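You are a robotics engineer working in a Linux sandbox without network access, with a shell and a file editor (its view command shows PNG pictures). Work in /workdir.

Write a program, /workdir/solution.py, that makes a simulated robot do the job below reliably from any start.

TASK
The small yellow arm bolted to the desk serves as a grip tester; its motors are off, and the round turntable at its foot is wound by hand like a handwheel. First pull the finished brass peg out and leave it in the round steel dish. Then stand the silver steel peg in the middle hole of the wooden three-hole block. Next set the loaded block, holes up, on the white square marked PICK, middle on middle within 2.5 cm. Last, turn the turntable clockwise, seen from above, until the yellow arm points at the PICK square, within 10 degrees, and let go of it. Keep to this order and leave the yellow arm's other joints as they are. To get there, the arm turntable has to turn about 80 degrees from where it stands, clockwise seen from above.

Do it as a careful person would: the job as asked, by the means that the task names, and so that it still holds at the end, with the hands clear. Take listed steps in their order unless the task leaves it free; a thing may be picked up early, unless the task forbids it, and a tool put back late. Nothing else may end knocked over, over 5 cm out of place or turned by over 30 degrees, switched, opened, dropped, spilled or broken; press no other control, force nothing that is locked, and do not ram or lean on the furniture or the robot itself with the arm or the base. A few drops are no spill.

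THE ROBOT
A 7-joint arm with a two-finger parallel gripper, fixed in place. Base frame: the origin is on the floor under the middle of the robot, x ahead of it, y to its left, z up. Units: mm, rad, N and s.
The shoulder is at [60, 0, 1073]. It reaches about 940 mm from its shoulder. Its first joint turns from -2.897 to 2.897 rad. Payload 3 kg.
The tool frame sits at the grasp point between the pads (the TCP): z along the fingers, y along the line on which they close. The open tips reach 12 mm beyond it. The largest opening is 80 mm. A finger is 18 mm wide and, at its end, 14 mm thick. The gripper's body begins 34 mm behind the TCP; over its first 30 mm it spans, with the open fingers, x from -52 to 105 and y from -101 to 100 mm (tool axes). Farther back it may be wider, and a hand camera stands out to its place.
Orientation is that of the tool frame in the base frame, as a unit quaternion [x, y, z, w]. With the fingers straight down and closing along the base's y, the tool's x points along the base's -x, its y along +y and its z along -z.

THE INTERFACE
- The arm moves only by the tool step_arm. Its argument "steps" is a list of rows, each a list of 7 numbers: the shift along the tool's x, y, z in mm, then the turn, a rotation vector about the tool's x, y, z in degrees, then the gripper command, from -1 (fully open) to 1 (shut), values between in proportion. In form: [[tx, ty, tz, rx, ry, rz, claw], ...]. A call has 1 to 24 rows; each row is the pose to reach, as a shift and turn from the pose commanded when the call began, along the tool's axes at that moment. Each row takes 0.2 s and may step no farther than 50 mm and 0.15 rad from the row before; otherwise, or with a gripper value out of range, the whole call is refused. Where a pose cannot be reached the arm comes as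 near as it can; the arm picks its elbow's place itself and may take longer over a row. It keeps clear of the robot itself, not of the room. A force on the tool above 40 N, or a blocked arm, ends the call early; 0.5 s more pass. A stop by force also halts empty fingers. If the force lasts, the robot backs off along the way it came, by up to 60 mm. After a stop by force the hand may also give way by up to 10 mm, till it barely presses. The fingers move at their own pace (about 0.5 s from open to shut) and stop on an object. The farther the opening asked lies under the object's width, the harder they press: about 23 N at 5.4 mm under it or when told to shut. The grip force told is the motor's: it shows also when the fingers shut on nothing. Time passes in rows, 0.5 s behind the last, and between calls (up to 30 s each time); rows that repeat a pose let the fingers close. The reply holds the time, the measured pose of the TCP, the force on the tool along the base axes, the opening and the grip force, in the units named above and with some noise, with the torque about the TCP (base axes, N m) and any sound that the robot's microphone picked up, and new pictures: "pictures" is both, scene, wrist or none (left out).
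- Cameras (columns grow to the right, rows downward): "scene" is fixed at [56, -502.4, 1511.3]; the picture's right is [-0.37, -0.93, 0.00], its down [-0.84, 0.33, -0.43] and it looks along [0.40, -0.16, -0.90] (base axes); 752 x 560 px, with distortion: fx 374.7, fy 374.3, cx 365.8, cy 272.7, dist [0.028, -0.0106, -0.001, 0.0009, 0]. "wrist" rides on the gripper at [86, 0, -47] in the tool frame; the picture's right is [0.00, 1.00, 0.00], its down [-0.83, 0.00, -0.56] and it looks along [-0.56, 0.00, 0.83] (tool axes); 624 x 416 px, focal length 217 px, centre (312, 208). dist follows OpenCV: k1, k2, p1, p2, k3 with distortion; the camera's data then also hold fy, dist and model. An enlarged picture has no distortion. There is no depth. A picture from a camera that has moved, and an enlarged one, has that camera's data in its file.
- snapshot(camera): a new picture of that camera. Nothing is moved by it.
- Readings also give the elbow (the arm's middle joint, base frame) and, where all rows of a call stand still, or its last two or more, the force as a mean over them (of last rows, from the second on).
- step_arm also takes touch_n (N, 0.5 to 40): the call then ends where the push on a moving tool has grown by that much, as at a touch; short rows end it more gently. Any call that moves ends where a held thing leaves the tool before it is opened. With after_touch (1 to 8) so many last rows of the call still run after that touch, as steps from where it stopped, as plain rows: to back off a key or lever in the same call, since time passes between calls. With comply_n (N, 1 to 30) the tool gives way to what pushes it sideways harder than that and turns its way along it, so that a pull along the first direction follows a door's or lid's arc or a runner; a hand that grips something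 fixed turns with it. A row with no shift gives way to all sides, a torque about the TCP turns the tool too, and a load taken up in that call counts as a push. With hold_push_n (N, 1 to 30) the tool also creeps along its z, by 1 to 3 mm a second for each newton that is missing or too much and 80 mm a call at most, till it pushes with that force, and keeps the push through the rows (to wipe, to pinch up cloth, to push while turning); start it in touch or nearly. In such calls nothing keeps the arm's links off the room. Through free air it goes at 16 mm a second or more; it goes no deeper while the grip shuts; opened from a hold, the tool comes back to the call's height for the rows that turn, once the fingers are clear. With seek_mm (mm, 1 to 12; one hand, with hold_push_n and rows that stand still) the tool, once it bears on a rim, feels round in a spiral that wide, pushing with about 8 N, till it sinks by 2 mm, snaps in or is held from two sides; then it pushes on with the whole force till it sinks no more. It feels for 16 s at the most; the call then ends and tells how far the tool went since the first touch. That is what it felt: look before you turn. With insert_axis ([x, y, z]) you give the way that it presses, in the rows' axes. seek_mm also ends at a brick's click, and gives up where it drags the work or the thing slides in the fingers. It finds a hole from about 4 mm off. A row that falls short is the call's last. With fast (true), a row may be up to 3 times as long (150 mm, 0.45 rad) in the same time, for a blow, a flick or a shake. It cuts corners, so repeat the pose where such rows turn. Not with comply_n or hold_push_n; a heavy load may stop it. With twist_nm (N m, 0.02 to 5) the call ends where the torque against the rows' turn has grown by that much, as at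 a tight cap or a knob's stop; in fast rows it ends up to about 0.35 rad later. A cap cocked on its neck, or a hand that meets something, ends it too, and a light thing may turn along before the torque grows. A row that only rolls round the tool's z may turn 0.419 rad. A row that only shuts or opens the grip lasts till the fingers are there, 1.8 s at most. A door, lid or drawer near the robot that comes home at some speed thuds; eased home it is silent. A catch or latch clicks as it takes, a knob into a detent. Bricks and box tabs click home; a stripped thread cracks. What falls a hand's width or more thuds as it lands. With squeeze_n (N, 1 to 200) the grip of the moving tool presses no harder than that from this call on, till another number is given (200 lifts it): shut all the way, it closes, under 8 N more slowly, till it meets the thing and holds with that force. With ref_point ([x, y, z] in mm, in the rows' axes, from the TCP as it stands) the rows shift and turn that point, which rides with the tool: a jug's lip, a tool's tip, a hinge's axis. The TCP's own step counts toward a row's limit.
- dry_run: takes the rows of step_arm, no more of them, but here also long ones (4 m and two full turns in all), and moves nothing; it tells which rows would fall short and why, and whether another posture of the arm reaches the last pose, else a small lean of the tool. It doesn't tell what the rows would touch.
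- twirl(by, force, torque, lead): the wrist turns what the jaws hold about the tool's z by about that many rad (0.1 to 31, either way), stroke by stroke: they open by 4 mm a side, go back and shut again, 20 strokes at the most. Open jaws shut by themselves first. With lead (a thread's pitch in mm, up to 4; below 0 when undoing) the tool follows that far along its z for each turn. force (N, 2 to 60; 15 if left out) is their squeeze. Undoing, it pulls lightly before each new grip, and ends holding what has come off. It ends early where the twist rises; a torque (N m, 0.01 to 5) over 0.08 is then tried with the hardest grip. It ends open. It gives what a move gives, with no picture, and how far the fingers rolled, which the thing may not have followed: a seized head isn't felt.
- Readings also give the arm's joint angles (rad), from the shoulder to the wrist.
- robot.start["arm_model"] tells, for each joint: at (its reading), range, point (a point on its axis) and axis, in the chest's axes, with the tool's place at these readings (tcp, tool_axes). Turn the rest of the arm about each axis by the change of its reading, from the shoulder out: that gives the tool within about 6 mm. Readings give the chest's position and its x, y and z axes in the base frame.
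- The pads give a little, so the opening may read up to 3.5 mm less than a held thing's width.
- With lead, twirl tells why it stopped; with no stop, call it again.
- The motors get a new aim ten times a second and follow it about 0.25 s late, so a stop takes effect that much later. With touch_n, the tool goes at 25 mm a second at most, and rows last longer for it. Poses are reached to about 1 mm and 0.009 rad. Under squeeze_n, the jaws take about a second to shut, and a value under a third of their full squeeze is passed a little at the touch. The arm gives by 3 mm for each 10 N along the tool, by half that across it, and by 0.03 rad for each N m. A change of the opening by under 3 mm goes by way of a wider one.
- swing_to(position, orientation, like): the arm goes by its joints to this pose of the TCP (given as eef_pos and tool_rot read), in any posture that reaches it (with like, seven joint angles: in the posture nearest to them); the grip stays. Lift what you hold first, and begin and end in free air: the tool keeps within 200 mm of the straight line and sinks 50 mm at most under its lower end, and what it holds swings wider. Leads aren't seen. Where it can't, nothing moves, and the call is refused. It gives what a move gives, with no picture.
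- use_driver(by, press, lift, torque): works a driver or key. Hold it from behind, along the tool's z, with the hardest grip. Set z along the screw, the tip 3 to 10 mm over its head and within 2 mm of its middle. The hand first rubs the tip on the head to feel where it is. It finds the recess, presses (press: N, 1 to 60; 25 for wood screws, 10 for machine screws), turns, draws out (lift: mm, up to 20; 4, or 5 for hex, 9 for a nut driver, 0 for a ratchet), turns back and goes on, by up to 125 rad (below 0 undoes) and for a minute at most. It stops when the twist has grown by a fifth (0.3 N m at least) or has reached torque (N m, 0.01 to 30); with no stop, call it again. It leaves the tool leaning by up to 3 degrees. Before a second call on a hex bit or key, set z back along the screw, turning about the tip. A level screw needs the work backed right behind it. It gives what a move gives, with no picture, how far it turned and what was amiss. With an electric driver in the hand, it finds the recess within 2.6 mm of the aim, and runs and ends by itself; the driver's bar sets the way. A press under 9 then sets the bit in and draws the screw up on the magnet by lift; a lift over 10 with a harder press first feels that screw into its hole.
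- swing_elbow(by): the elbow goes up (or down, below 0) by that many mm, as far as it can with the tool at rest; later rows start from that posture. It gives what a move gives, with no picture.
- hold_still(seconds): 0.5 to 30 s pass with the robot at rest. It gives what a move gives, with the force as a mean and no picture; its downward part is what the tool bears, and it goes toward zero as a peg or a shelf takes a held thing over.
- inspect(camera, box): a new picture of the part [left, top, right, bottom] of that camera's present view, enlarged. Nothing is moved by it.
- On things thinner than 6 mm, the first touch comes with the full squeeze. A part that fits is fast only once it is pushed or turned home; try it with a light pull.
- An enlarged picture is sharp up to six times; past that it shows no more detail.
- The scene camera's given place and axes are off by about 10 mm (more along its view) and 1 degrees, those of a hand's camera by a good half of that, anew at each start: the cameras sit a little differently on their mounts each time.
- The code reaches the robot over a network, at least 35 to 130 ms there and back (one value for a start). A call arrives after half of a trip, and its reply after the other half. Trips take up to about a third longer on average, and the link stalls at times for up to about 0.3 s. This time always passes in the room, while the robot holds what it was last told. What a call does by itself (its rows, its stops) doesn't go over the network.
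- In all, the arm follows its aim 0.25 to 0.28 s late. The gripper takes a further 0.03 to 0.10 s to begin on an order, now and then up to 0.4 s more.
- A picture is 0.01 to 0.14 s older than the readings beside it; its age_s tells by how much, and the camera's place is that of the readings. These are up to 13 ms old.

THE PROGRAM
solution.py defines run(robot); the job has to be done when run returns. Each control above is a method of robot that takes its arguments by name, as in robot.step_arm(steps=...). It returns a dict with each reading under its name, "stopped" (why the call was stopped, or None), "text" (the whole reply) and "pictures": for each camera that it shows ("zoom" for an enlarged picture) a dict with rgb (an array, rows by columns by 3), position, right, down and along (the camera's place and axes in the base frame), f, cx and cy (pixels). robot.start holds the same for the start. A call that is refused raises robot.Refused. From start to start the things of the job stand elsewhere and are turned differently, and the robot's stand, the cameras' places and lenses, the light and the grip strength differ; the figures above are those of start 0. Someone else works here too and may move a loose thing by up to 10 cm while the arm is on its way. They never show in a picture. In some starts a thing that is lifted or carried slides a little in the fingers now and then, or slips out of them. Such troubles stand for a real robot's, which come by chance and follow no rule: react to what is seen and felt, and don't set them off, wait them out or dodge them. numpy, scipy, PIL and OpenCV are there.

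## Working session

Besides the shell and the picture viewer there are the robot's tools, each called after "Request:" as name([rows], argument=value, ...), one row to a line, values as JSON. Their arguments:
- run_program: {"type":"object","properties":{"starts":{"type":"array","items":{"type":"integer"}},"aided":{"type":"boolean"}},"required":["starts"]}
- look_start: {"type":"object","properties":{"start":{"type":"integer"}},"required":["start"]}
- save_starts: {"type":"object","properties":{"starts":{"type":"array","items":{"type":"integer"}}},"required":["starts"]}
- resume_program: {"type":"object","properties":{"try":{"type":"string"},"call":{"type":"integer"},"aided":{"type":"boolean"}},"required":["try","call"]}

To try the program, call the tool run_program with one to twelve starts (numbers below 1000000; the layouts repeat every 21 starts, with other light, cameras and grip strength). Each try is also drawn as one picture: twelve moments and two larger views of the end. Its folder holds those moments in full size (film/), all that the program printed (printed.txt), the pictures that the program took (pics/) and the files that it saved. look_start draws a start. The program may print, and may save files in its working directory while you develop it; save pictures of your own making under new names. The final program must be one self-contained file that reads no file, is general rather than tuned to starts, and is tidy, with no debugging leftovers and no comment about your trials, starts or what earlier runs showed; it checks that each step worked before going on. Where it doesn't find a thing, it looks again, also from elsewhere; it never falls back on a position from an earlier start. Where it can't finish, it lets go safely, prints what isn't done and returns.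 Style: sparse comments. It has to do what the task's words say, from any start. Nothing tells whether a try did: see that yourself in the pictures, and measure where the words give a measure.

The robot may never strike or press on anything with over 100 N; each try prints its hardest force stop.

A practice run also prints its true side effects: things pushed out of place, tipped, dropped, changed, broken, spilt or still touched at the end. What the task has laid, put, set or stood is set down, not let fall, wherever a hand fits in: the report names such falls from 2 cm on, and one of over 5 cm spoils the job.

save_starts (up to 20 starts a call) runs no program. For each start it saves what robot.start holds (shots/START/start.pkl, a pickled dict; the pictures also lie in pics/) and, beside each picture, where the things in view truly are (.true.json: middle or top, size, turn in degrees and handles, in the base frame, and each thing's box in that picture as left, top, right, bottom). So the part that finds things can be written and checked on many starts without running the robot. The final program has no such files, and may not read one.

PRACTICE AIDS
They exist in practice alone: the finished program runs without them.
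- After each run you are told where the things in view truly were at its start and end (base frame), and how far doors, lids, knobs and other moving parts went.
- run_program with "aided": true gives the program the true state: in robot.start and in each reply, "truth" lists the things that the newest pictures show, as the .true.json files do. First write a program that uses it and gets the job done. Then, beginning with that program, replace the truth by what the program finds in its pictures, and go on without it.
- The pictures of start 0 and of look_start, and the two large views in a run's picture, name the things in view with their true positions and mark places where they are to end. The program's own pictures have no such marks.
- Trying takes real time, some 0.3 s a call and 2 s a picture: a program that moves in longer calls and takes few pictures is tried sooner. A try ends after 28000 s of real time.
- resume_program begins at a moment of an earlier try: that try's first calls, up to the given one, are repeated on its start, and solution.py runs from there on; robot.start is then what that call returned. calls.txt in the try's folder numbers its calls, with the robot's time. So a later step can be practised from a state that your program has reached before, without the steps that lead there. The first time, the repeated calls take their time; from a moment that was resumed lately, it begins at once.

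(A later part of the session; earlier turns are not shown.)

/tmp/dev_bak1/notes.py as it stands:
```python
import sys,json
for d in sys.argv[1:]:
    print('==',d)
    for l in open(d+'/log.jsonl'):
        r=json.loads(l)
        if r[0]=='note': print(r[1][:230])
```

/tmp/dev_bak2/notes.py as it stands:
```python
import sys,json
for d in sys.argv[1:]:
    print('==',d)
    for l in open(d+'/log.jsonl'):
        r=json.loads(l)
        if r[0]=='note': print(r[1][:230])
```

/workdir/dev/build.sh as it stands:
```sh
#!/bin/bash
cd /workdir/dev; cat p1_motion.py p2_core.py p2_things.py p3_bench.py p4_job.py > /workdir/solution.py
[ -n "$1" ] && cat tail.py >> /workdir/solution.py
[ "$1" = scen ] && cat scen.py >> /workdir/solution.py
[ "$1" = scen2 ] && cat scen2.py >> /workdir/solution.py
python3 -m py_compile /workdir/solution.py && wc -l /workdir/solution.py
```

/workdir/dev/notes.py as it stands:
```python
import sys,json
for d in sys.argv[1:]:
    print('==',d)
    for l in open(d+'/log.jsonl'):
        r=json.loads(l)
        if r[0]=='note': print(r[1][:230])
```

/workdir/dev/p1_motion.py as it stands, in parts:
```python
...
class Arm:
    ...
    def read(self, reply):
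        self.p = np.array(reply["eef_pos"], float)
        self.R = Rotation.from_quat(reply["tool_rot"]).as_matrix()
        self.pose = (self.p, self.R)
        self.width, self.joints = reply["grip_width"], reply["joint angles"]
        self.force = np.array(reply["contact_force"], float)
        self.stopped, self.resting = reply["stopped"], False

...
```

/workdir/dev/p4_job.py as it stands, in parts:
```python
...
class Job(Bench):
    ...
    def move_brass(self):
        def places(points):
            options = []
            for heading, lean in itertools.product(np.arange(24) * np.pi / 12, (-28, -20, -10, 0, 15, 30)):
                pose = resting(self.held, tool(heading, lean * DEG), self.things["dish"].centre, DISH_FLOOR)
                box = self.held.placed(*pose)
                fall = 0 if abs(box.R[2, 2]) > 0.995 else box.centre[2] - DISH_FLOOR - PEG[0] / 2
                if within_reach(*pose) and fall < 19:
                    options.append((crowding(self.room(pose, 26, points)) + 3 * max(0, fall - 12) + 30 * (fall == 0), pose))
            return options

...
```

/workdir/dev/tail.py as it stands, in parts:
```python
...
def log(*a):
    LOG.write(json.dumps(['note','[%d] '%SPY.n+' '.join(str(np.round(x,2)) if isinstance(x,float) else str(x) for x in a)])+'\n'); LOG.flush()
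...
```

Request:
run_program(starts=[84,85,86,87,88,89], aided=true)

```text
start 84: the program ran to its end; ended at 290 s after 215 calls; force stops 0; side effects: none; picture: runs/020_start84/film.png
truly, at the start (base frame, mm): brass peg middle [173.0, -763.0, 796.0], turned -180.0 degrees; steel parts dish middle [312.0, -752.0, 777.0], turned 18.0 degrees; steel peg middle [260.0, -540.0, 790.0], turned -180.0 degrees; peg hole b top [123.0, -763.0, 766.0], turned -180.0 degrees; peg block middle [123.0, -763.0, 773.0], turned -180.0 degrees; pick sticker top [30.0, -670.0, 760.0], turned -180.0 degrees; arm turntable middle [30.0, -900.0, 852.0], turned to 80.0 degrees (shut 0.0, open 90.0); test cube middle [-70.0, -555.0, 772.0], turned 171.0 degrees; emergency stop knob middle [280.0, -640.0, 836.0], slid to 0.0 (shut 0.0, open 7.0); upper arm link middle [-20.0, -891.0, 948.0], turned to 35.0 degrees (shut 0.0, open 85.0); forearm link middle [-129.0, -872.0, 998.0], turned to 55.0 degrees (shut 0.0, open 120.0); left gripper jaw middle [-178.0, -836.0, 924.0], slid to 0.0 (shut 0.0, open 21.0)
truly, at the end (base frame, mm): brass peg middle [310.0, -750.0, 801.0], turned 150.0 degrees; steel parts dish middle [312.0, -752.0, 777.0], turned 18.0 degrees; steel peg middle [30.0, -671.0, 796.0], turned 180.0 degrees; peg hole b top [30.0, -671.0, 766.0], turned 180.0 degrees; peg block middle [30.0, -671.0, 773.0], turned 180.0 degrees; pick sticker top [30.0, -670.0, 760.0], turned -180.0 degrees; arm turntable middle [30.0, -900.0, 852.0], turned to -0.8 degrees (shut 0.0, open 90.0); forearm link middle [32.0, -738.0, 997.0], turned to 55.4 degrees (shut 0.0, open 120.0); arm wrist link middle [33.0, -684.0, 961.0], turned to 90.0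 degrees (shut 0.0, open 90.0); right gripper jaw middle [6.0, -684.0, 922.0], slid to 0.0 (shut 0.0, open 21.0); left gripper jaw middle [60.0, -685.0, 922.0], slid to 0.0 (shut 0.0, open 21.0); upper arm link middle [31.0, -849.0, 948.0], turned to 35.3 degrees (shut 0.0, open 85.0); test cube middle [-142.0, -563.0, 772.0], turned -175.0 degrees; test cube middle [-70.0, -555.0, 772.0], turned 171.0 degrees; test cube middle [-214.0, -555.0, 772.0], turned -161.0 degrees
truly, parts that move: arm turntable turns from 0 (shut) to 90 (open) degrees: 80 at the start, -0.8 to 80 on the way, -0.8 at the end; emergency stop knob slides from 0 (shut) to 7 (open) mm: 0 at the start, 0 to 0 on the way, 0 at the end; upper arm link turns from 0 (shut) to 85 (open) degrees: 35 at the start, 35 to 35.3 on the way, 35.3 at the end; forearm link turns from 0 (shut) to 120 (open) degrees: 55 at the start, 55 to 55.4 on the way, 55.4 at the end; left gripper jaw slides from 0 (shut) to 21 (open) mm: 0 at the start, 0 to 0 on the way, 0 at the end; arm wrist link turns from 0 (shut) to 90 (open) degrees: 90 at the start, 90 to 90 on the way, 90 at the end; bench scale tare button slides from 0 (shut) to 2 (open) mm: -0 at the start, -0 to -0 on the way, -0 at the end; right gripper jaw slides from 0 (shut) to 21 (open) mm: 0 at the start, 0 to 0 on the way, 0 at the end
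Done.

start 85: the program ran to its end; ended at 281 s after 220 calls; force stops 0; side effects: none; picture: runs/020_start85/film.png
truly, at the start (base frame, mm): brass peg middle [487.0, 298.0, 796.0], turned -90.0 degrees; steel parts dish middle [758.0, 325.0, 777.0], turned -90.0 degrees; steel peg middle [540.0, 310.0, 790.0], turned -90.0 degrees; peg hole b top [487.0, 248.0, 766.0], turned -90.0 degrees; peg block middle [487.0, 248.0, 773.0], turned -90.0 degrees; pick sticker top [670.0, 80.0, 760.0], turned -90.0 degrees; arm turntable middle [900.0, 80.0, 852.0], turned to 80.0 degrees (shut 0.0, open 90.0); test cube middle [555.0, -20.0, 772.0], turned -99.0 degrees; emergency stop knob middle [640.0, 330.0, 836.0], slid to 0.0 (shut 0.0, open 7.0)
truly, at the end (base frame, mm): brass peg middle [755.0, 329.0, 778.0], turned -150.0 degrees; steel parts dish middle [758.0, 325.0, 777.0], turned -90.0 degrees; steel peg middle [669.0, 81.0, 796.0], turned -90.0 degrees; peg hole b top [669.0, 81.0, 766.0], turned -90.0 degrees; peg block middle [669.0, 81.0, 773.0], turned -90.0 degrees; pick sticker top [670.0, 80.0, 760.0], turned -90.0 degrees; arm turntable middle [900.0, 80.0, 852.0], turned to 2.9 degrees (shut 0.0, open 90.0); forearm link middle [738.0, 72.0, 997.0], turned to 55.4 degrees (shut 0.0, open 120.0); arm wrist link middle [684.0, 69.0, 961.0], turned to 90.0 degrees (shut 0.0, open 90.0); upper arm link middle [849.0, 77.0, 948.0], turned to 35.3 degrees (shut 0.0, open 85.0); right gripper jaw middle [686.0, 42.0, 922.0], slid to 0.0 (shut 0.0, open 21.0); left gripper jaw middle [683.0, 96.0, 922.0], slid to 0.0 (shut 0.0, open 21.0); test cube middle [555.0, -20.0, 772.0], turned -99.0 degrees; test cube middle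 [563.0, -92.0, 772.0], turned -85.0 degrees; bench scale tare button middle [864.0, 260.0, 779.0], slid to -0.0 (shut 0.0, open 2.0); sponge middle [1020.0, -140.0, 776.0]
truly, parts that move: arm turntable turns from 0 (shut) to 90 (open) degrees: 80 at the start, 2.9 to 80 on the way, 2.9 at the end; emergency stop knob slides from 0 (shut) to 7 (open) mm: 0 at the start, 0 to 0 on the way, 0 at the end; forearm link turns from 0 (shut) to 120 (open) degrees: 55 at the start, 55 to 55.4 on the way, 55.4 at the end; upper arm link turns from 0 (shut) to 85 (open) degrees: 35 at the start, 35 to 35.3 on the way, 35.3 at the end; left gripper jaw slides from 0 (shut) to 21 (open) mm: 0 at the start, 0 to 0 on the way, 0 at the end; arm wrist link turns from 0 (shut) to 90 (open) degrees: 90 at the start, 90 to 90 on the way, 90 at the end; bench scale tare button slides from 0 (shut) to 2 (open) mm: -0 at the start, -0 to -0 on the way, -0 at the end; right gripper jaw slides from 0 (shut) to 21 (open) mm: 0 at the start, 0 to 0 on the way, 0 at the end
Done.

start 86: the program ran to its end; ended at 281 s after 218 calls; force stops 0; side effects: none; picture: runs/020_start86/film.png
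truly, at the start (base frame, mm): brass peg middle [524.0, 193.0, 796.0], turned -90.0 degrees; steel parts dish middle [728.0, 256.0, 777.0], turned 161.0 degrees; steel peg middle [540.0, 310.0, 790.0], turned -90.0 degrees; peg hole b top [524.0, 143.0, 766.0], turned -90.0 degrees; peg block middle [524.0, 143.0, 773.0], turned -90.0 degrees; pick sticker top [670.0, 80.0, 760.0], turned -90.0 degrees; arm turntable middle [900.0, 80.0, 852.0], turned to 80.0 degrees (shut 0.0, open 90.0); test cube middle [555.0, -20.0, 772.0], turned -99.0 degrees; test cube middle [563.0, -92.0, 772.0], turned -85.0 degrees; test cube middle [555.0, -164.0, 772.0], turned -71.0 degrees; test cube middle [563.0, -236.0, 772.0], turned -57.0 degrees; left gripper jaw middle [836.0, -128.0, 924.0], slid to 0.0 (shut 0.0, open 21.0); forearm link middle [872.0, -79.0, 998.0], turned to 55.0 degrees (shut 0.0, open 120.0); arm wrist link middle [862.0, -133.0, 963.0], turned to 90.0 degrees (shut 0.0, open 90.0); upper arm link middle [891.0, 30.0, 948.0], turned to 35.0 degrees (shut 0.0, open 85.0); emergency stop knob middle [640.0, 330.0, 836.0], slid to 0.0 (shut 0.0, open 7.0)
truly, at the end (base frame, mm): brass peg middle [724.0, 262.0, 778.0], turned 45.0 degrees; steel parts dish middle [728.0, 256.0, 777.0], turned 161.0 degrees; steel peg middle [670.0, 81.0, 796.0], turned -89.0 degrees; peg hole b top [670.0, 81.0, 766.0], turned -90.0 degrees; peg block middle [670.0, 81.0, 773.0], turned -90.0 degrees; pick sticker top [670.0, 80.0, 760.0], turned -90.0 degrees; arm turntable middle [900.0, 80.0, 852.0], turned to 3.2 degrees (shut 0.0, open 90.0); forearm link middle [738.0, 71.0, 997.0], turned to 55.4 degrees (shut 0.0, open 120.0); arm wrist link middle [684.0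, 68.0, 961.0], turned to 90.0 degrees (shut 0.0, open 90.0); upper arm link middle [849.0, 77.0, 948.0], turned to 35.3 degrees (shut 0.0, open 85.0); right gripper jaw middle [686.0, 41.0, 922.0], slid to 0.0 (shut 0.0, open 21.0); left gripper jaw middle [683.0, 95.0, 922.0], slid to 0.0 (shut 0.0, open 21.0); test cube middle [555.0, -20.0, 772.0], turned -99.0 degrees; test cube middle [563.0, -92.0, 772.0], turned -85.0 degrees; sponge middle [1020.0, -140.0, 776.0]; test cube middle [555.0, -164.0, 772.0], turned -71.0 degrees
truly, parts that move: arm turntable turns from 0 (shut) to 90 (open) degrees: 80 at the start, 3.2 to 80 on the way, 3.2 at the end; left gripper jaw slides from 0 (shut) to 21 (open) mm: 0 at the start, 0 to 0 on the way, 0 at the end; forearm link turns from 0 (shut) to 120 (open) degrees: 55 at the start, 55 to 55.4 on the way, 55.4 at the end; arm wrist link turns from 0 (shut) to 90 (open) degrees: 90 at the start, 90 to 90 on the way, 90 at the end; upper arm link turns from 0 (shut) to 85 (open) degrees: 35 at the start, 35 to 35.3 on the way, 35.3 at the end; emergency stop knob slides from 0 (shut) to 7 (open) mm: 0 at the start, 0 to 0 on the way, 0 at the end; right gripper jaw slides from 0 (shut) to 21 (open) mm: 0 at the start, 0 to 0 on the way, 0 at the end; bench scale tare button slides from 0 (shut) to 2 (open) mm: -0 at the start, -0 to -0 on the way, -0 at the end
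Done.

start 87: the program ran to its end; ended at 432 s after 337 calls; force stops 0; side effects: none; picture: runs/020_start87/film.png
truly, at the start (base frame, mm): brass peg middle [521.0, 149.0, 796.0], turned -90.0 degrees; steel parts dish middle [741.0, 302.0, 777.0], turned 10.0 degrees; steel peg middle [540.0, 310.0, 790.0], turned -90.0 degrees; peg hole b top [521.0, 99.0, 766.0], turned -90.0 degrees; peg block middle [521.0, 99.0, 773.0], turned -90.0 degrees; pick sticker top [670.0, 80.0, 760.0], turned -90.0 degrees; arm turntable middle [900.0, 80.0, 852.0], turned to 80.0 degrees (shut 0.0, open 90.0); emergency stop knob middle [640.0, 330.0, 836.0], slid to 0.0 (shut 0.0, open 7.0)
truly, at the end (base frame, mm): brass peg middle [740.0, 303.0, 778.0], turned 30.0 degrees; steel parts dish middle [741.0, 302.0, 777.0], turned 10.0 degrees; steel peg middle [668.0, 81.0, 796.0], turned 0.0 degrees; peg hole b top [669.0, 81.0, 766.0], turned -90.0 degrees; peg block middle [669.0, 81.0, 773.0], turned -90.0 degrees; pick sticker top [670.0, 80.0, 760.0], turned -90.0 degrees; arm turntable middle [900.0, 80.0, 852.0], turned to 3.4 degrees (shut 0.0, open 90.0); forearm link middle [738.0, 70.0, 997.0], turned to 55.4 degrees (shut 0.0, open 120.0); arm wrist link middle [684.0, 67.0, 961.0], turned to 90.0 degrees (shut 0.0, open 90.0); right gripper jaw middle [686.0, 40.0, 922.0], slid to 0.0 (shut 0.0, open 21.0); left gripper jaw middle [683.0, 94.0, 922.0], slid to 0.0 (shut 0.0, open 21.0); upper arm link middle [849.0, 77.0, 948.0], turned to 35.3 degrees (shut 0.0, open 85.0); test cube middle [563.0, -92.0, 772.0], turned -85.0 degrees; test cube middle [555.0, -20.0, 772.0], turned -99.0 degrees; test cube middle [555.0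, -164.0, 772.0], turned -71.0 degrees; test cube middle [563.0, -236.0, 772.0], turned -57.0 degrees
truly, parts that move: arm turntable turns from 0 (shut) to 90 (open) degrees: 80 at the start, 3.4 to 80 on the way, 3.4 at the end; emergency stop knob slides from 0 (shut) to 7 (open) mm: 0 at the start, 0 to 0 on the way, 0 at the end; upper arm link turns from 0 (shut) to 85 (open) degrees: 35 at the start, 35 to 35.3 on the way, 35.3 at the end; forearm link turns from 0 (shut) to 120 (open) degrees: 55 at the start, 55 to 55.4 on the way, 55.4 at the end; bench scale tare button slides from 0 (shut) to 2 (open) mm: -0 at the start, -0 to -0 on the way, -0 at the end; left gripper jaw slides from 0 (shut) to 21 (open) mm: 0 at the start, 0 to 0 on the way, 0 at the end; arm wrist link turns from 0 (shut) to 90 (open) degrees: 90 at the start, 90 to 90 on the way, 90 at the end; right gripper jaw slides from 0 (shut) to 21 (open) mm: 0 at the start, 0 to 0 on the way, 0 at the end
Looking again: the steel peg has left the fingers.
Done.

start 88: the program ran to its end; ended at 308 s after 253 calls; force stops 0; side effects: none; picture: runs/020_start88/film.png
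truly, at the start (base frame, mm): brass peg middle [781.0, 220.0, 796.0], turned -90.0 degrees; steel parts dish middle [753.0, 340.0, 777.0], turned 179.0 degrees; steel peg middle [540.0, 360.0, 790.0], turned -90.0 degrees; peg hole b top [781.0, 170.0, 766.0], turned -90.0 degrees; peg block middle [781.0, 170.0, 773.0], turned -90.0 degrees; pick sticker top [670.0, 130.0, 760.0], turned -90.0 degrees; arm turntable middle [900.0, 130.0, 852.0], turned to 80.0 degrees (shut 0.0, open 90.0); emergency stop knob middle [640.0, 380.0, 836.0], slid to 0.0 (shut 0.0, open 7.0); test cube middle [555.0, 30.0, 772.0], turned -99.0 degrees
truly, at the end (base frame, mm): brass peg middle [751.0, 343.0, 778.0], turned -150.0 degrees; steel parts dish middle [753.0, 340.0, 777.0], turned 179.0 degrees; steel peg middle [670.0, 131.0, 796.0], turned -87.0 degrees; peg hole b top [671.0, 131.0, 766.0], turned -87.0 degrees; peg block middle [671.0, 131.0, 773.0], turned -87.0 degrees; pick sticker top [670.0, 130.0, 760.0], turned -90.0 degrees; arm turntable middle [900.0, 130.0, 852.0], turned to 2.6 degrees (shut 0.0, open 90.0); forearm link middle [738.0, 122.0, 997.0], turned to 55.4 degrees (shut 0.0, open 120.0); upper arm link middle [849.0, 128.0, 948.0], turned to 35.2 degrees (shut 0.0, open 85.0); arm wrist link middle [684.0, 120.0, 962.0], turned to 90.0 degrees (shut 0.0, open 90.0); right gripper jaw middle [686.0, 93.0, 922.0], slid to 0.0 (shut 0.0, open 21.0); left gripper jaw middle [683.0, 147.0, 922.0], slid to 0.0 (shut 0.0, open 21.0); test cube middle [555.0, 30.0, 772.0], turned -99.0 degrees; test cube middle [563.0, -42.0, 772.0], turned -85.0 degrees; bench scale tare button middle [864.0, 310.0, 779.0], slid to -0.0 (shut 0.0, open 2.0); sponge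 middle [1020.0, -90.0, 776.0]
truly, parts that move: arm turntable turns from 0 (shut) to 90 (open) degrees: 80 at the start, 2.6 to 80 on the way, 2.6 at the end; emergency stop knob slides from 0 (shut) to 7 (open) mm: 0 at the start, 0 to 0 on the way, 0 at the end; forearm link turns from 0 (shut) to 120 (open) degrees: 55 at the start, 55 to 55.4 on the way, 55.4 at the end; upper arm link turns from 0 (shut) to 85 (open) degrees: 35 at the start, 35 to 35.2 on the way, 35.2 at the end; left gripper jaw slides from 0 (shut) to 21 (open) mm: 0 at the start, 0 to 0 on the way, 0 at the end; arm wrist link turns from 0 (shut) to 90 (open) degrees: 90 at the start, 90 to 90 on the way, 90 at the end; right gripper jaw slides from 0 (shut) to 21 (open) mm: 0 at the start, 0 to 0 on the way, 0 at the end; bench scale tare button slides from 0 (shut) to 2 (open) mm: -0 at the start, -0 to -0 on the way, -0 at the end
Looking again: a move was stopped: stopped in row 6: the held thing left the tool; the commanded pose is now the measured one.
Done.

start 89: the program ran to its end; ended at 110 s after 92 calls; force stops 0; side effects: none; picture: runs/020_start89/film.png
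truly, at the start (base frame, mm): brass peg middle [677.0, 55.0, 796.0], turned -90.0 degrees; steel parts dish middle [786.0, 279.0, 777.0], turned -91.0 degrees; steel peg middle [590.0, 360.0, 790.0], turned -90.0 degrees; peg hole b top [677.0, 5.0, 766.0], turned -90.0 degrees; peg block middle [677.0, 5.0, 773.0], turned -90.0 degrees; pick sticker top [720.0, 130.0, 760.0], turned -90.0 degrees; arm turntable middle [950.0, 130.0, 852.0], turned to 80.0 degrees (shut 0.0, open 90.0); test cube middle [613.0, -42.0, 772.0], turned -85.0 degrees; test cube middle [605.0, 30.0, 772.0], turned -99.0 degrees; test cube middle [605.0, -114.0, 772.0], turned -71.0 degrees; test cube middle [613.0, -186.0, 772.0], turned -57.0 degrees; left gripper jaw middle [886.0, -78.0, 924.0], slid to 0.0 (shut 0.0, open 21.0); forearm link middle [922.0, -29.0, 998.0], turned to 55.0 degrees (shut 0.0, open 120.0); arm wrist link middle [912.0, -83.0, 963.0], turned to 90.0 degrees (shut 0.0, open 90.0); upper arm link middle [941.0, 80.0, 948.0], turned to 35.0 degrees (shut 0.0, open 85.0); right gripper jaw middle [939.0, -87.0, 924.0], slid to 0.0 (shut 0.0, open 21.0)
truly, at the end (base frame, mm): brass peg middle [784.0, 283.0, 778.0], turned -34.0 degrees; steel parts dish middle [786.0, 279.0, 777.0], turned -91.0 degrees; steel peg middle [565.0, 359.0, 790.0], turned -91.0 degrees; peg block middle [677.0, 5.0, 773.0], turned -90.0 degrees; pick sticker top [720.0, 130.0, 760.0], turned -90.0 degrees; arm turntable middle [950.0, 130.0, 852.0], turned to 80.0 degrees (shut 0.0, open 90.0); emergency stop knob middle [690.0, 380.0, 836.0], slid to 0.0 (shut 0.0, open 7.0); bench scale tare button middle [914.0, 310.0, 779.0], slid to -0.0 (shut 0.0, open 2.0); bench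 scale middle [1000.0, 365.0, 769.0], turned -90.0 degrees
truly, parts that move: arm turntable turns from 0 (shut) to 90 (open) degrees: 80 at the start, 80 to 80 on the way, 80 at the end; left gripper jaw slides from 0 (shut) to 21 (open) mm: 0 at the start, 0 to 0 on the way, 0 at the end; forearm link turns from 0 (shut) to 120 (open) degrees: 55 at the start, 55 to 55 on the way, 55 at the end; arm wrist link turns from 0 (shut) to 90 (open) degrees: 90 at the start, 90 to 90 on the way, 90 at the end; upper arm link turns from 0 (shut) to 85 (open) degrees: 35 at the start, 35 to 35 on the way, 35 at the end; right gripper jaw slides from 0 (shut) to 21 (open) mm: 0 at the start, 0 to 0 on the way, 0 at the end; emergency stop knob slides from 0 (shut) to 7 (open) mm: 0 at the start, 0 to 0 on the way, 0 at the end; bench scale tare button slides from 0 (shut) to 2 (open) mm: -0 at the start, -0 to -0 on the way, -0 at the end
Stopped: scenario.
Not done: the steel peg is not in the middle hole; the block is not on the PICK square; the yellow arm does not point at the PICK square.
```

```bash
cd /workdir; for d in runs/020_start*; do echo == $d; python3 dev/notes.py $d | grep -E "SCEN|!!|STOPPED|MOVED|GLANCE|set_down|drag|look_about|free_hand|unwind|wind|theta" | cut -c1-170; done; python3 dev/notes.py runs/020_start84 | sed -n 17,36p | cut -c1-170
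```

```text
== runs/020_start84
[19] stock 5.0s clutter 2026 theta 81.34 80.0 pick [-0.   0.1  0. ] mount [-4.   2.2  4.1]
[31] stock 4.3s clutter 2072 theta 80.87 80.0 pick [-0.1  0.1  0. ] mount [-4.4  1.1  1.8]
[135] >> wind
[145] SCENARIO break at 54.87 [-12.4   3.5   3.1]
[161] stock 3.2s clutter 2094 theta 56.37 56.3 pick [-0.1  0.1  0. ] mount [-4.4  1.1  1.8]
[161] >> wind
[172] SCENARIO break at 24.37 [-11.9  -0.4  -1. ]
[189] stock 3.1s clutter 2178 theta 24.37 24.9 pick [-0.1  0.1  0. ] mount [-4.4  1.1  1.8]
[189] >> wind
[215] stock 3.6s clutter 2153 theta -1.13 -0.8 pick [-0.1  0.1  0. ] mount [-4.4  1.1  1.8]
== runs/020_start85
[20] stock 8.2s clutter 2321 theta 81.28 80.0 pick [-0.5 -0.4  0. ] mount [-3.6 -1.3  2.5]
[32] stock 4.3s clutter 2439 theta 81.31 80.0 pick [-0.2 -0.1  0. ] mount [-5.2 -2.3  1.5]
[138] >> wind
[150] SCENARIO break at 43.31 [ -5.3 -12.7  -1.9]
[166] stock 3.9s clutter 1754 theta 47.81 48.6 pick [-0.2 -0.1  0. ] mount [-5.2 -2.3  1.5]
[166] >> wind
[178] SCENARIO break at 9.81 [ -0.9 -14.2  -0.3]
[195] stock 4.4s clutter 2168 theta 12.31 13.0 pick [-0.2 -0.1  0. ] mount [-5.2 -2.3  1.5]
[195] >> wind
[220] stock 4.3s clutter 1942 theta 2.31 2.9 pick [-0.2 -0.1  0. ] mount [-5.2 -2.3  1.5]
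== runs/020_start86
[20] stock 6.4s clutter 1972 theta 81.56 80.0 pick [-0.4  0.   0. ] mount [-0.4 -4.8 -8.5]
[32] stock 3.8s clutter 1962 theta 81.54 80.0 pick [-0.2 -0.   0. ] mount [-3.6 -5.1 -9.3]
[135] >> wind
[143] SCENARIO break at 67.54 [  4.5 -10.7   1.9]
[159] stock 3.4s clutter 2241 theta 79.54 78.0 pick [-0.2 -0.   0. ] mount [-3.6 -5.1 -9.3]
[159] >> wind
[175] SCENARIO break at 17.54 [ -3.1 -12.2  -5.1]
[192] stock 4.3s clutter 2390 theta 20.54 20.9 pick [-0.2 -0.   0. ] mount [-3.6 -5.1 -9.3]
[192] >> wind
[218] stock 4.3s clutter 2212 theta 2.04 3.2 pick [-0.2 -0.   0. ] mount [-3.6 -5.1 -9.3]
== runs/020_start87
[19] stock 8.1s clutter 1859 theta 80.9 80.0 pick [-0.2 -0.   0. ] mount [-0.4 -4.4 -0.6]
[31] stock 4.8s clutter 1906 theta 81.21 80.0 pick [-0.2  0.   0. ] mount [-3.  -4.  -1.8]
[89] >> set_down
[116] >> set_down
[118] !! set_down Retry('the steel peg has left the fingers')
[118] >> free_hand
[133] stock 7.3s clutter 2069 theta 81.21 80.0 pick [-0.2  0.   0. ] mount [-3.  -4.  -1.8]
[133] >> unwind
[135] >> look_about steel
[168] >> set_down
[255] >> wind
[266] SCENARIO break at 49.21 [ -3.2 -11.5   6.1]
[283] stock 3.4s clutter 2206 theta 53.21 52.4 pick [-0.2  0.   0. ] mount [-3.  -4.  -1.8]
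[283] >> wind
[296] SCENARIO break at 9.21 [ -3.8 -12.4  -2.6]
[312] stock 3.5s clutter 2033 theta 8.71 9.6 pick [-0.2  0.   0. ] mount [-3.  -4.  -1.8]
[312] >> wind
[337] stock 3.8s clutter 2071 theta 3.21 3.4 pick [-0.2  0.   0. ] mount [-3.  -4.  -1.8]
== runs/020_start88
[19] stock 5.0s clutter 2768 theta 81.39 80.0 pick [-0.3 -0.1  0. ] mount [ 6.2 -6.3 -9.2]
[31] stock 4.2s clutter 2707 theta 81.97 80.0 pick [-0.3  0.1  0. ] mount [  7.5  -4.7 -11.6]
[128] STOPPED stopped in row 6: the held thing left the tool; the commanded pose is now the measured one [-0.4, 0.1, -0.1]
[128] !! move_block Retry('a move was stopped: stopped in row 6: the held thing left the tool; the commanded pose is now the measured one')
[128] >> free_hand
[143] stock 4.8s clutter 2810 theta 81.47 80.0 pick [-0.3  0.1  0. ] mount [  7.5  -4.7 -11.6]
[143] >> look_about block
[193] >> wind
[206] SCENARIO break at 37.47 [ -2.8 -12.5  -0.5]
[223] stock 4.8s clutter 2905 theta 43.97 43.5 pick [-0.3  0.1  0. ] mount [  7.5  -4.7 -11.6]
[223] >> wind
[253] stock 4.4s clutter 2749 theta 1.47 2.6 pick [-0.3  0.1  0. ] mount [  7.5  -4.7 -11.6]
== runs/020_start89
[19] stock 9.2s clutter 1966 theta 81.59 80.0 pick [-0.4  0.   0. ] mount [-3.5  2.4  4.9]
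[31] stock 5.6s clutter 1983 theta 81.48 80.0 pick [-0.2  0.1  0. ] mount [-3.7  0.3  3.8]
[82] !! move_steel GiveUp('scenario')
[82] >> free_hand
[83] >> set_down
[31]      steel  err [-2.6  0.1  0. ] yaw 0.0 sc 0.75 [0.75, 0.63, 0.56, 0.54]
[31] >> move_brass
[36]   measure brass True  err [0.2 0.3 0. ] yaw 0.0 sc 0.90 col 0.74 shown 1.00
[37]   choose 1.0s cost 12 of 14 [ 173.2 -762.7  816. ] head 0 tilt 30 32
[42]   measure brass True  err [-0.7 -0.2  0. ] yaw -0.0 sc 0.93 col 0.95 shown 1.00
[44]   feel False [ -0.   -0.  -34.5] went [ -0.9   0.4 -35.3] z 815.2
[48]   in_hand 0.97 [-0.1  0.2  0.3] [0. 0. 0.]
[48]   held [ 8.9  0.  17.3] tilt 0.1 true [ 9.   0.3 17.7] 0
[49]   choose 1.5s cost 30 of 28 [ 309.1 -749.5  820.4] head -30 tilt 30
[52]   in_hand 0.98 [-1.1  0.   0.7] [-0.  0. -0.]
[52]   held [ 8.9  0.  17.3] tilt 0.1 true [ 8.3 -0.2 17.4] 0
[54]   measure dish True  err [-1.6  0.7] yaw 0.0 sc 0.77 col 0.56 shown 0.74
[56]   feel True [ -0.   -0.  -19.8] went [ 0.4  0.5 -9.7] z 820.5
[63]   measure brass True  err [0.7 0.2 0. ] yaw 0.6 sc 0.99 col 0.80 shown 1.00
[63] >> move_steel
[68]   measure steel True  err [-0.2 -0.1  0. ] yaw 0.5 sc 0.91 col 0.95 shown 1.00
[69]   choose 1.5s cost 0 of 40 [ 259.8 -540.1  797. ] head -89 tilt 0 32
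[74]   measure steel True  err [0.1 0.3 0. ] yaw 1.2 sc 0.92 col 1.00 shown 1.00
[76]   feel False [ -0.   -0.  -34.6] went [ -0.2  -0.9 -35. ] z 796.6
[80]   in_hand 0.82 [-0.4  0.3  0.4] [-0. -0.  0.]
```

```bash
cd /workdir; python3 - <<'EOF'
import json,glob
for d in sorted(glob.glob('runs/01[3-9]_start*')+glob.glob('runs/02*_start*')):
    try: L=[json.loads(l) for l in open(d+'/log.jsonl')]
    except: continue
    T=[e for e in L if e[0]!='note'][-1][4]
    N=[e[1] for e in L if e[0]=='note']
    if 'brass peg' not in T: continue
    i=[k for k,n in enumerate(N) if '>> move_steel' in n]
    ch=[n for n in N[:i[0] if i else None] if 'choose' in n and len(n.split('tilt')[1].split())==1]
    s=int(d.split('start')[1])
    print(d[5:],s%21,T['brass peg']['centre'][2],ch[-2][-62:] if len(ch)>1 else '', '|', ch[-1][-62:] if ch else '') if T['brass peg']['centre'][2]>780 or s%21==0 else None
EOF
python3 dev/notes.py runs/020_start87 | sed -n 34,100p | cut -c1-170
```

```text
013_start21 0 778.0 oose 2.2s cost 21 of 26 [ 316.8 -737.4  809.6] head 60 tilt 10 | choose 0.4s cost 21 of 8 [ 305.5 -759.1  904.3] head 60 tilt 8
[76]   measure steel True  err [-1.2  0.1  0. ] yaw 1.1 sc 0.96 col 0.99 shown 1.00
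[77]   choose 1.2s cost 0 of 36 [538.8 310.1 797. ] head 1 tilt 0 32
[81]   measure steel True  err [-0.6  0.3  0. ] yaw 1.1 sc 0.96 col 0.99 shown 1.00
[85]   feel False [ -0.   -0.  -34.5] went [ -0.1   0.9 -33.9] z 797.6
[89]   in_hand 0.57 [-2.   0.7 23.5] [-0.7 -5.8 -0. ]
[89]   held [-3.4  0.7 31.2] tilt 5.8 true [-3.6  0.5 30.1] 8
[89] >> set_down
[90]   choose 9.9s cost 3 of 100 [513.3 310.1 821.4] head 1 tilt 6
[93]   in_hand 0.80 [ 0.7 -0.3 -2.4] [-0.  0. -0.]
[93]   held [-3.4  0.7 31.2] tilt 0.4 true [-3.5  0.2 31. ] 2
[96]   feel True [ -0.   -0.  -19.8] went [ -1.2  -0.2 -10.3] z 820.9
[98] >> move_steel
[103]   measure steel True  err [-0.8  0.2  0. ] yaw 0.6 sc 0.99 col 1.00 shown 1.00
[104]   choose 0.9s cost 0 of 36 [513.2 309.2 797. ] head 2 tilt 0 32
[108]   measure steel True  err [-1.7  0.5  0. ] yaw 1.2 sc 0.96 col 0.78 shown 0.47
[112]   feel False [ -0.   -0.  -34.1] went [ -0.8   0.2 -33.9] z 797.2
[116]   in_hand 0.78 [-5.8 -0.2 18.2] [0.3 2.6 0. ]
[116]   held [-7.3 -0.2 25.4] tilt 2.6 true [-8.6 -0.1 25.6] 5
[116] >> set_down
[117]   choose 6.8s cost 3 of 100 [502.  332.6 815. ] head 2 tilt 3
[118] !! set_down Retry('the steel peg has left the fingers')
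[118] >> free_hand
[120] >> survey
[133]   heading agreement 0.47
[133] stock 7.3s clutter 2069 theta 81.21 80.0 pick [-0.2  0.   0. ] mount [-3.  -4.  -1.8]
[133]      foot plate  err [-0.8  1.2] yaw 0.0 sc 0.70 []
[133]      stop button  err [-2.2 -2. ] yaw 0.0 sc 0.90 [0.92]
[133]      block  err [ 0.8 -3. ] yaw -0.1 sc 0.61 [0.72]
[133]      dish  err [-0.7  0.8] yaw 0.0 sc 0.79 [0.68, 0.46]
[133]      brass lying err [-0.2 -0.4  0. ] yaw -89.5 sc 0.97 [0.64, 0.5, 0.5, 0.46]
[133]      steel lying err [-0.7 -2.5  0. ] yaw -89.0 sc 0.87 [0.87, 0.61, 0.56, 0.49]
[133] >> unwind
[135] >> move_steel
[135] >> look_about steel
[152]   choose 1.2s cost 22 of 14 [484.2 331.6 893.3] head 225 tilt 8
[156]   measure steel True lying err [0.  0.1 0. ] yaw -88.8 sc 0.85 col 0.98 shown 1.00
[156] >> stand_steel_up
[157]   choose 0.9s cost 0 of 24 [460.  325.  775.5] head 0 tilt 18 32
[162]   measure steel True lying err [-0.7  0.   0. ] yaw -89.4 sc 1.00 col 0.98 shown 1.00
[164]   feel False [ -0.   -0.  -34.2] went [  0.   -1.2 -33.4] z 776.3
[168]   in_hand 0.94 [-0.2  0.2 -0.3] [-0.1 -0.  -0. ]
[168]   held [-14.2   0.   14.5] tilt 89.9 true [-16.    0.5  15. ] 90
[168] >> set_down
[169]   choose 1.8s cost 16 of 103 [437.8 333.6 808.1] head 59 tilt 72
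[172]   in_hand 0.81 [-2.4  0.1  1. ] [-0.  0.  0.]
[172]   held [-14.2   0.   14.5] tilt 0.2 true [-15.7   0.3  15.2] 0
[175]   feel True [ -0.  -0. -20.] went [ 0.9  1.5 -8.6] z 809.5
[177] >> move_steel
[182]   measure steel True  err [-0.7 -0.2  0. ] yaw 1.2 sc 1.00 col 1.00 shown 1.00
[183]   choose 0.6s cost 0 of 40 [433.3 325.8 797. ] head 60 tilt 0 32
[187]   measure steel True  err [-1.2 -1.1  0. ] yaw 0.7 sc 0.99 col 0.62 shown 1.00
[189]   feel False [ -0.   -0.  -33.7] went [ -0.2   0.2 -32.9] z 797.8
[193]   in_hand 0.95 [-1.5  0.1  0. ] [ 0.3  0.  -0. ]
[193]   held [ 0.  -0.   7.8] tilt 0.1 true [-1.1 -0.5  7.9] 0
[194]   choose 0.6s cost 33 of 4 [521.8  96.  823.8] head 90 tilt 0
[197]   in_hand 0.94 [-1.5  0.2  0.3] [ 0.2  0.  -0. ]
[197]   held [ 0.  -0.   7.8] tilt 0.1 true [-1.5  0.   7.7] 0
[199]   measure block True  err [-0.2 -0.1] yaw 0.1 sc 0.97 col 0.34 shown 0.44
[202]   in_hand 0.89 [-1.5  0.5  0.4] [ 0.1 -0.  -0. ]
[202]   held [ 0.  -0.   7.8] tilt 0.1 true [-1.4 -0.3  8. ] 0
[202]   foot shift [-1.1  0.5 -0. ]
[202]   measure block True  err [-0.2 -0.1] yaw -0.0 sc 0.96 col 0.14 shown 0.11
[207]   feel True [ -0.   -0.  -12.7] went [ 0.2  0.  -4. ] z 823.5
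[210]   in_hand 0.91 [-0.5 -0.1  0.5] [0. 0. 0.]
[210]   held [-1.1  0.5  7.5] tilt 0.4 true [-1.6 -0.   7.8] 0
[210]   foot shift [ 0.  -0.1  0. ]
[210]   measure block True  err [-0.1 -0.2] yaw -0.0 sc 0.95 col 0.12 shown 0.11Traceback (most recent call last):
  File "<stdin>", line 9, in <module>
IndexError: list index out of range
```

```bash
cd /workdir; python3 - <<'EOF'
import json,glob
for d in sorted(glob.glob('runs/01[3-9]_start*')+glob.glob('runs/02*_start*')):
    try:
        L=[json.loads(l) for l in open(d+'/log.jsonl')]
        T=[e for e in L if e[0]!='note'][-1][4]
    except: continue
    N=[e[1] for e in L if e[0]=='note']
    if 'brass peg' not in T: continue
    i=[k for k,n in enumerate(N) if '>> move_steel' in n]
    ch=[n for n in N[:i[0] if i else None] if 'choose' in n and len(n.split('tilt')[1].split())==1 and float(n.split(']')[1].split()[-1])<860]
    s=int(d.split('start')[1])
    print(d[5:],s%21,T['brass peg']['centre'][2],ch[-1][-55:] if ch else '')
EOF
```

```text
013_start21 0 778.0 2s cost 21 of 26 [ 316.8 -737.4  809.6] head 60 tilt 10
013_start23 2 778.0  2.4s cost 9 of 50 [742.2 243.8 798.2] head -45 tilt 28
013_start24 3 778.0  2.2s cost 6 of 40 [751.1 284.  799.6] head -60 tilt 28
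013_start27 6 778.0  3.0s cost 1 of 22 [765.3 345.9 805.7] head -75 tilt 28
013_start34 13 778.0 s cost 9 of 27 [ 315.  -746.4  798.8] head -165 tilt 28
013_start37 16 778.0 s cost 9 of 29 [ 704.8 -424.1  798.6] head -120 tilt 28
015_start10 10 778.0  2.4s cost 0 of 40 [769.  317.3 798.9] head 150 tilt 28
015_start11 11 778.0  2.1s cost 6 of 49 [757.7 236.  799. ] head -45 tilt 28
015_start12 12 778.0 e 1.9s cost 6 of 29 [794.9 377.6 801.4] head 45 tilt 15
015_start14 14 778.0  1.5s cost 6 of 23 [811.9 254.9 799.2] head -90 tilt 28Traceback (most recent call last):
  File "<stdin>", line 10, in <module>
IndexError: list index out of range
```

```bash
cd /workdir; cat > dev/t31.py <<'EOF'
import json,glob,sys,re
for d in sorted(sum((glob.glob(a) for a in sys.argv[1:]),[]),key=lambda d:int(d.split('start')[1])%21):
    try:
        L=[json.loads(l) for l in open(d+'/log.jsonl')]
        T=[e for e in L if e[0]!='note'][-1][4]
    except: continue
    N=[e[1] for e in L if e[0]=='note']
    if 'brass peg' not in T: continue
    i=[k for k,n in enumerate(N) if '>> move_steel' in n]
    ch=[n for n in N[:i[0] if i else None] if 'choose' in n and len(n.split('tilt')[1].split())==1 and float(re.findall(r'([\d.]+) *\] head',n)[0])<860]
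    s=int(d.split('start')[1])
    print(d[5:],s%21,T['brass peg']['centre'][2],ch[-1].split('cost')[1] if ch else '')
EOF
python3 dev/t31.py 'runs/01[6-9]_start*' 'runs/02*_start*' | awk '$3>780 || $4>12'
```

```text
019_start63 0 778.0  22 of 27 [ 316.8 -741.3  809.6] head 60 tilt 20
017_start42 0 801.0  30 of 27 [ 309.8 -754.5  821.3] head -120 tilt 30
020_start84 0 801.0  30 of 28 [ 309.1 -749.5  820.4] head -30 tilt 30
017_start50 8 778.0  24 of 29 [735.1 371.8 809.2] head 165 tilt 20
016_start9 9 778.0  33 of 29 [775.1 285.4 811.1] head 150 tilt 10
018_start54 12 778.0  31 of 19 [779.3 381.1 808.6] head 150 tilt 20
018_start55 13 778.0  21 of 25 [ 339.6 -732.8  812.1] head 60 tilt 10
016_start15 15 778.0  25 of 24 [797.3 334.5 808.3] head 135 tilt 20
018_start57 15 778.0  20 of 19 [793.4 324.  811.3] head 180 tilt 10
018_start61 19 778.0  16 of 49 [737.9 239.8 804.4] head 120 tilt 20
```

```bash
cd /workdir; sed -i 's/+ 30 \* (fall == 0)/+ 70 * (fall == 0)/' dev/p4_job.py; dev/build.sh; python3 -m pyflakes solution.py; awk 'length>120{print FILENAME":"FNR": "$0}' dev/p1_motion.py dev/p2_core.py dev/p2_things.py dev/p3_bench.py dev/p4_job.py; python3 - <<'EOF'
import re,ast
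s=open('solution.py').read()
t=ast.parse(s); names=set()
for n in ast.walk(t):
    if isinstance(n,(ast.FunctionDef,ast.ClassDef)): names.add(n.name)
    if isinstance(n,ast.Name) and isinstance(n.ctx,ast.Store): names.add(n.id)
    if isinstance(n,ast.Attribute) and isinstance(n.ctx,ast.Store): names.add(n.attr)
for n in sorted(names):
    c=len(re.findall(r'\b'+n+r'\b',s))
    if c<2: print('unused',n)
EOF
```

```text
1576 /workdir/solution.py
dev/p1_motion.py:168:         Box([94, 0, -58], [28, 28, 28], turn([0, -34 * DEG, 0])), Box([60, 0, -80], [76, 12, 14], turn([0, -30 * DEG, 0])),
dev/p1_motion.py:246:             self.step(between(self.aim, (self.aim[0] + gain * (p - self.aim[0]), R if attempt == 0 else self.aim[1]), 10))
dev/p2_core.py:46:         lens.offsets.append(np.r_[self.position - pose[0] - pose[1] @ CAMERA, turn_of(self.axes.T @ CAMERA_AXES @ pose[1].T)])
dev/p2_core.py:133:     """How well a thing's coloured parts, given as (kind, points), are borne out at these places, and how well they show."""
dev/p2_core.py:152:         keep &= ndimage.gaussian_filter(total / np.maximum(seen, 1), np.ptp(points[:, :2], axis=0).min() / spacing / 3) > 0.25
dev/p2_core.py:176:     middle, size, angle = cv2.minAreaRect(cells[labels == np.argmax(np.bincount(labels[bare]))][:, :2].astype(np.float32))
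dev/p2_core.py:244:         return np.concatenate([((t["view"].project(t["middle"] @ R.T + p) * t["across"]).sum(1) - t["level"]) / t["unit"]
dev/p2_things.py:81:     "block": Model(BLOCK, [("wood", np.vstack([frame(72, 22, 12, 13), patch(25, 10, 50, 13)])), ("not wood", frame(80, 30, 12, 13)),
dev/p2_things.py:88:     "foot plate": Model(PLATE, [("yellow", patch(20, 20, 10, 90)), ("steel", frame(70, 70, 14, 4)), ("desk", frame(81, 81, 16, 4)),
dev/p2_things.py:144:         pose, support = fit([view], np.vstack(parts), (p + swung @ (held.centre + slide * way), swung), freedom, reaches, 1.2)
dev/p2_things.py:146:         doubt += 0.01 * np.linalg.norm(np.cross(seat.centre - held.centre, way)) + (seat.distance(np.array([0, 0, 9])) > 7)
dev/p2_things.py:166:     (centre, _), support = fit([view], edges[edges[:, :2].mean(1) @ R[2] < -5], (p + R @ peg.centre, R), (2, 1, 0, 0, 0, 0), (2, 1.2))
dev/p3_bench.py:70:         knobs = [Box(at(thing.centre, KNOB_TOP - 14), [42, 42, 28]) for name, thing in self.things.items() if name == "stop button"]
dev/p3_bench.py:99:         return name in METALS and peg is not None and dish is not None and apart(peg.centre, dish.centre) < DISH_RADIUS - 12
dev/p3_bench.py:114:         ways = sorted(itertools.product((0, 10, 20, 35, 50, 70, 100, 140, 200, 280), (0, -70, 70, -140, 140, -220, 220)),
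dev/p3_bench.py:122:                 via = [(at(start[0], z), start[1]), (at(middle[0] + detour * side, z), middle[1]), (at(goal[0], z), goal[1])]
dev/p3_bench.py:129:                     return [pose for pose, last in zip(via, [start] + via) if not same(pose, last)] + [goal] * (not same(goal, via[2]))
dev/p3_bench.py:134:         failed = sum(np.linalg.norm(pose[0] - p) < 8 and np.linalg.norm(turn_of(pose[1].T @ R)) < 0.15 for p, R in self.failures)
dev/p3_bench.py:154:         return view.without([box.placed(*view.pose) for box in fingers(self.arm.width) + HAND[:1] + self.load()], self.eye.blur)
dev/p3_bench.py:194:             view, sticker = self.sticker_in(Thing(MODELS["sticker"], at(self.pick.centre, DESK), azimuth(self.pick.R[:, 0])))
dev/p3_bench.py:217:         way = within_reach(*pose) and clearance(pose, HAND + fingers(80) + self.load(), self.obstacles()) > 10 and self.route(pose)
dev/p3_bench.py:251:             self.things["foot plate"] = max((plate.refined(views, reaches=(6, 4, 2.5)) for plate in plates), key=lambda p: p.score)
dev/p3_bench.py:278:             return [thing for thing in MODELS[name].search(views, centre, DESK, span, 2, self.desk.grown(30)) if thing.score > 0.3]
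dev/p3_bench.py:279:         supports = [(self.things[key], floor) for key, floor in (("block", BLOCK_TOP), ("dish", DISH_FLOOR), ("foot plate", DESK + PLATE[2]))
dev/p3_bench.py:281:         found = [thing for model in (UPRIGHT[name], LYING[name]) for thing in model.search(views, centre, DESK, span, 4, self.desk)]
dev/p3_bench.py:301:         return all(apart(place, thing.centre) > DISH_RADIUS - 6 if name == "dish" else thing.distance(at(place, thing.centre[2])) > -2
dev/p3_bench.py:315:                 if found and found[0].score > (0.55 if name in MODELS else 0.68) and apart(found[0].centre, thing.centre) > 4:
dev/p4_job.py:17:     """The tool's orientation after the least turn that makes this axis of the held box vertical, the fingers downward."""
dev/p4_job.py:32:         return min([clearance(pose, HAND, points)] + [clearance(raised(pose, h), boxes, points, False) for h in (0, 15, 35)])
dev/p4_job.py:39:         support, held = in_hand(view, self.held, rims_before_fingers(self.held) if self.holding == "block" else PEG_PARTS)
dev/p4_job.py:54:                 ends.append((min([999] + [option[0] for option in grasps(moved, points)]) + length / 9 - gaps[-1] / 2, shift))
dev/p4_job.py:55:         for quarter, along, (lean, x), y in itertools.product(np.arange(0, 4, 0.5), (0, 20, -20), FINGERTIP, (0, 11, -11)):
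dev/p4_job.py:61:         options = [(cost + awkward + crowding(min(self.room((p + s * shift, R), 0, points) for s in (0, 0.5, 1))), (p, R), shift)
dev/p4_job.py:75:         """Picks up a thing that has just been examined. `grasps` gives (cost, pose, opening) options for it as it stands."""
dev/p4_job.py:106:         square_on = np.cross(held.R[:, np.abs(held.R[1]).argmax()], [0, 1, 0]) * np.sign(held.R[1, np.abs(held.R[1]).argmax()])
dev/p4_job.py:161:         arm.go((arm.aim[0] + back, arm.aim[1]), (at(arm.aim[0] + back, max(top + 30, arm.p[2] + 30)), arm.aim[1]), step=15)
dev/p4_job.py:164:         """`holds` are the ways to take a standing peg, best first: the height over its middle, and the fingers' lean."""
dev/p4_job.py:181:             upright = axis if axis is not None else 2 if self.holding == "block" else np.abs(self.arm.R[2] @ self.held.R).argmax()
dev/p4_job.py:186:             costs += 999 * (self.desk.grown(-90).distance(spots) > 0) + 30 * (np.linalg.norm(spots - self.pick.centre, axis=1) < 110)
dev/p4_job.py:209:                     options.append((crowding(self.room(pose, 26, points)) + 3 * max(0, fall - 12) + 70 * (fall == 0), pose))
dev/p4_job.py:228:             poses = [(abs(lean - 18) + (18 - shift), (peg.centre - rz(heading) @ [shift, 0, 0] + 8.5 * UP, tool(heading, lean * DEG)))
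dev/p4_job.py:246:             return [(crowding(self.room(raised(pose, -HOLE_DEPTH), 30, points)), pose) for pose in poses if within_reach(*pose)]
dev/p4_job.py:289:             for heading, shift, opening in itertools.product((block.yaw, block.yaw + np.pi), (38, 44, 52, 62, -38), (72, 66, 60)):
dev/p4_job.py:292:                     options.append((crowding(self.room(pose, opening, points)) + (72 - opening + abs(shift)) / 2, pose, opening))
dev/p4_job.py:357:                 if not arm.step(between(arm.aim, arm.offset(self.stroke(angle)), 2.5, 0.05)) or np.linalg.norm(arm.force) > 30:
unused run
python3.13: No module named pyflakes
```

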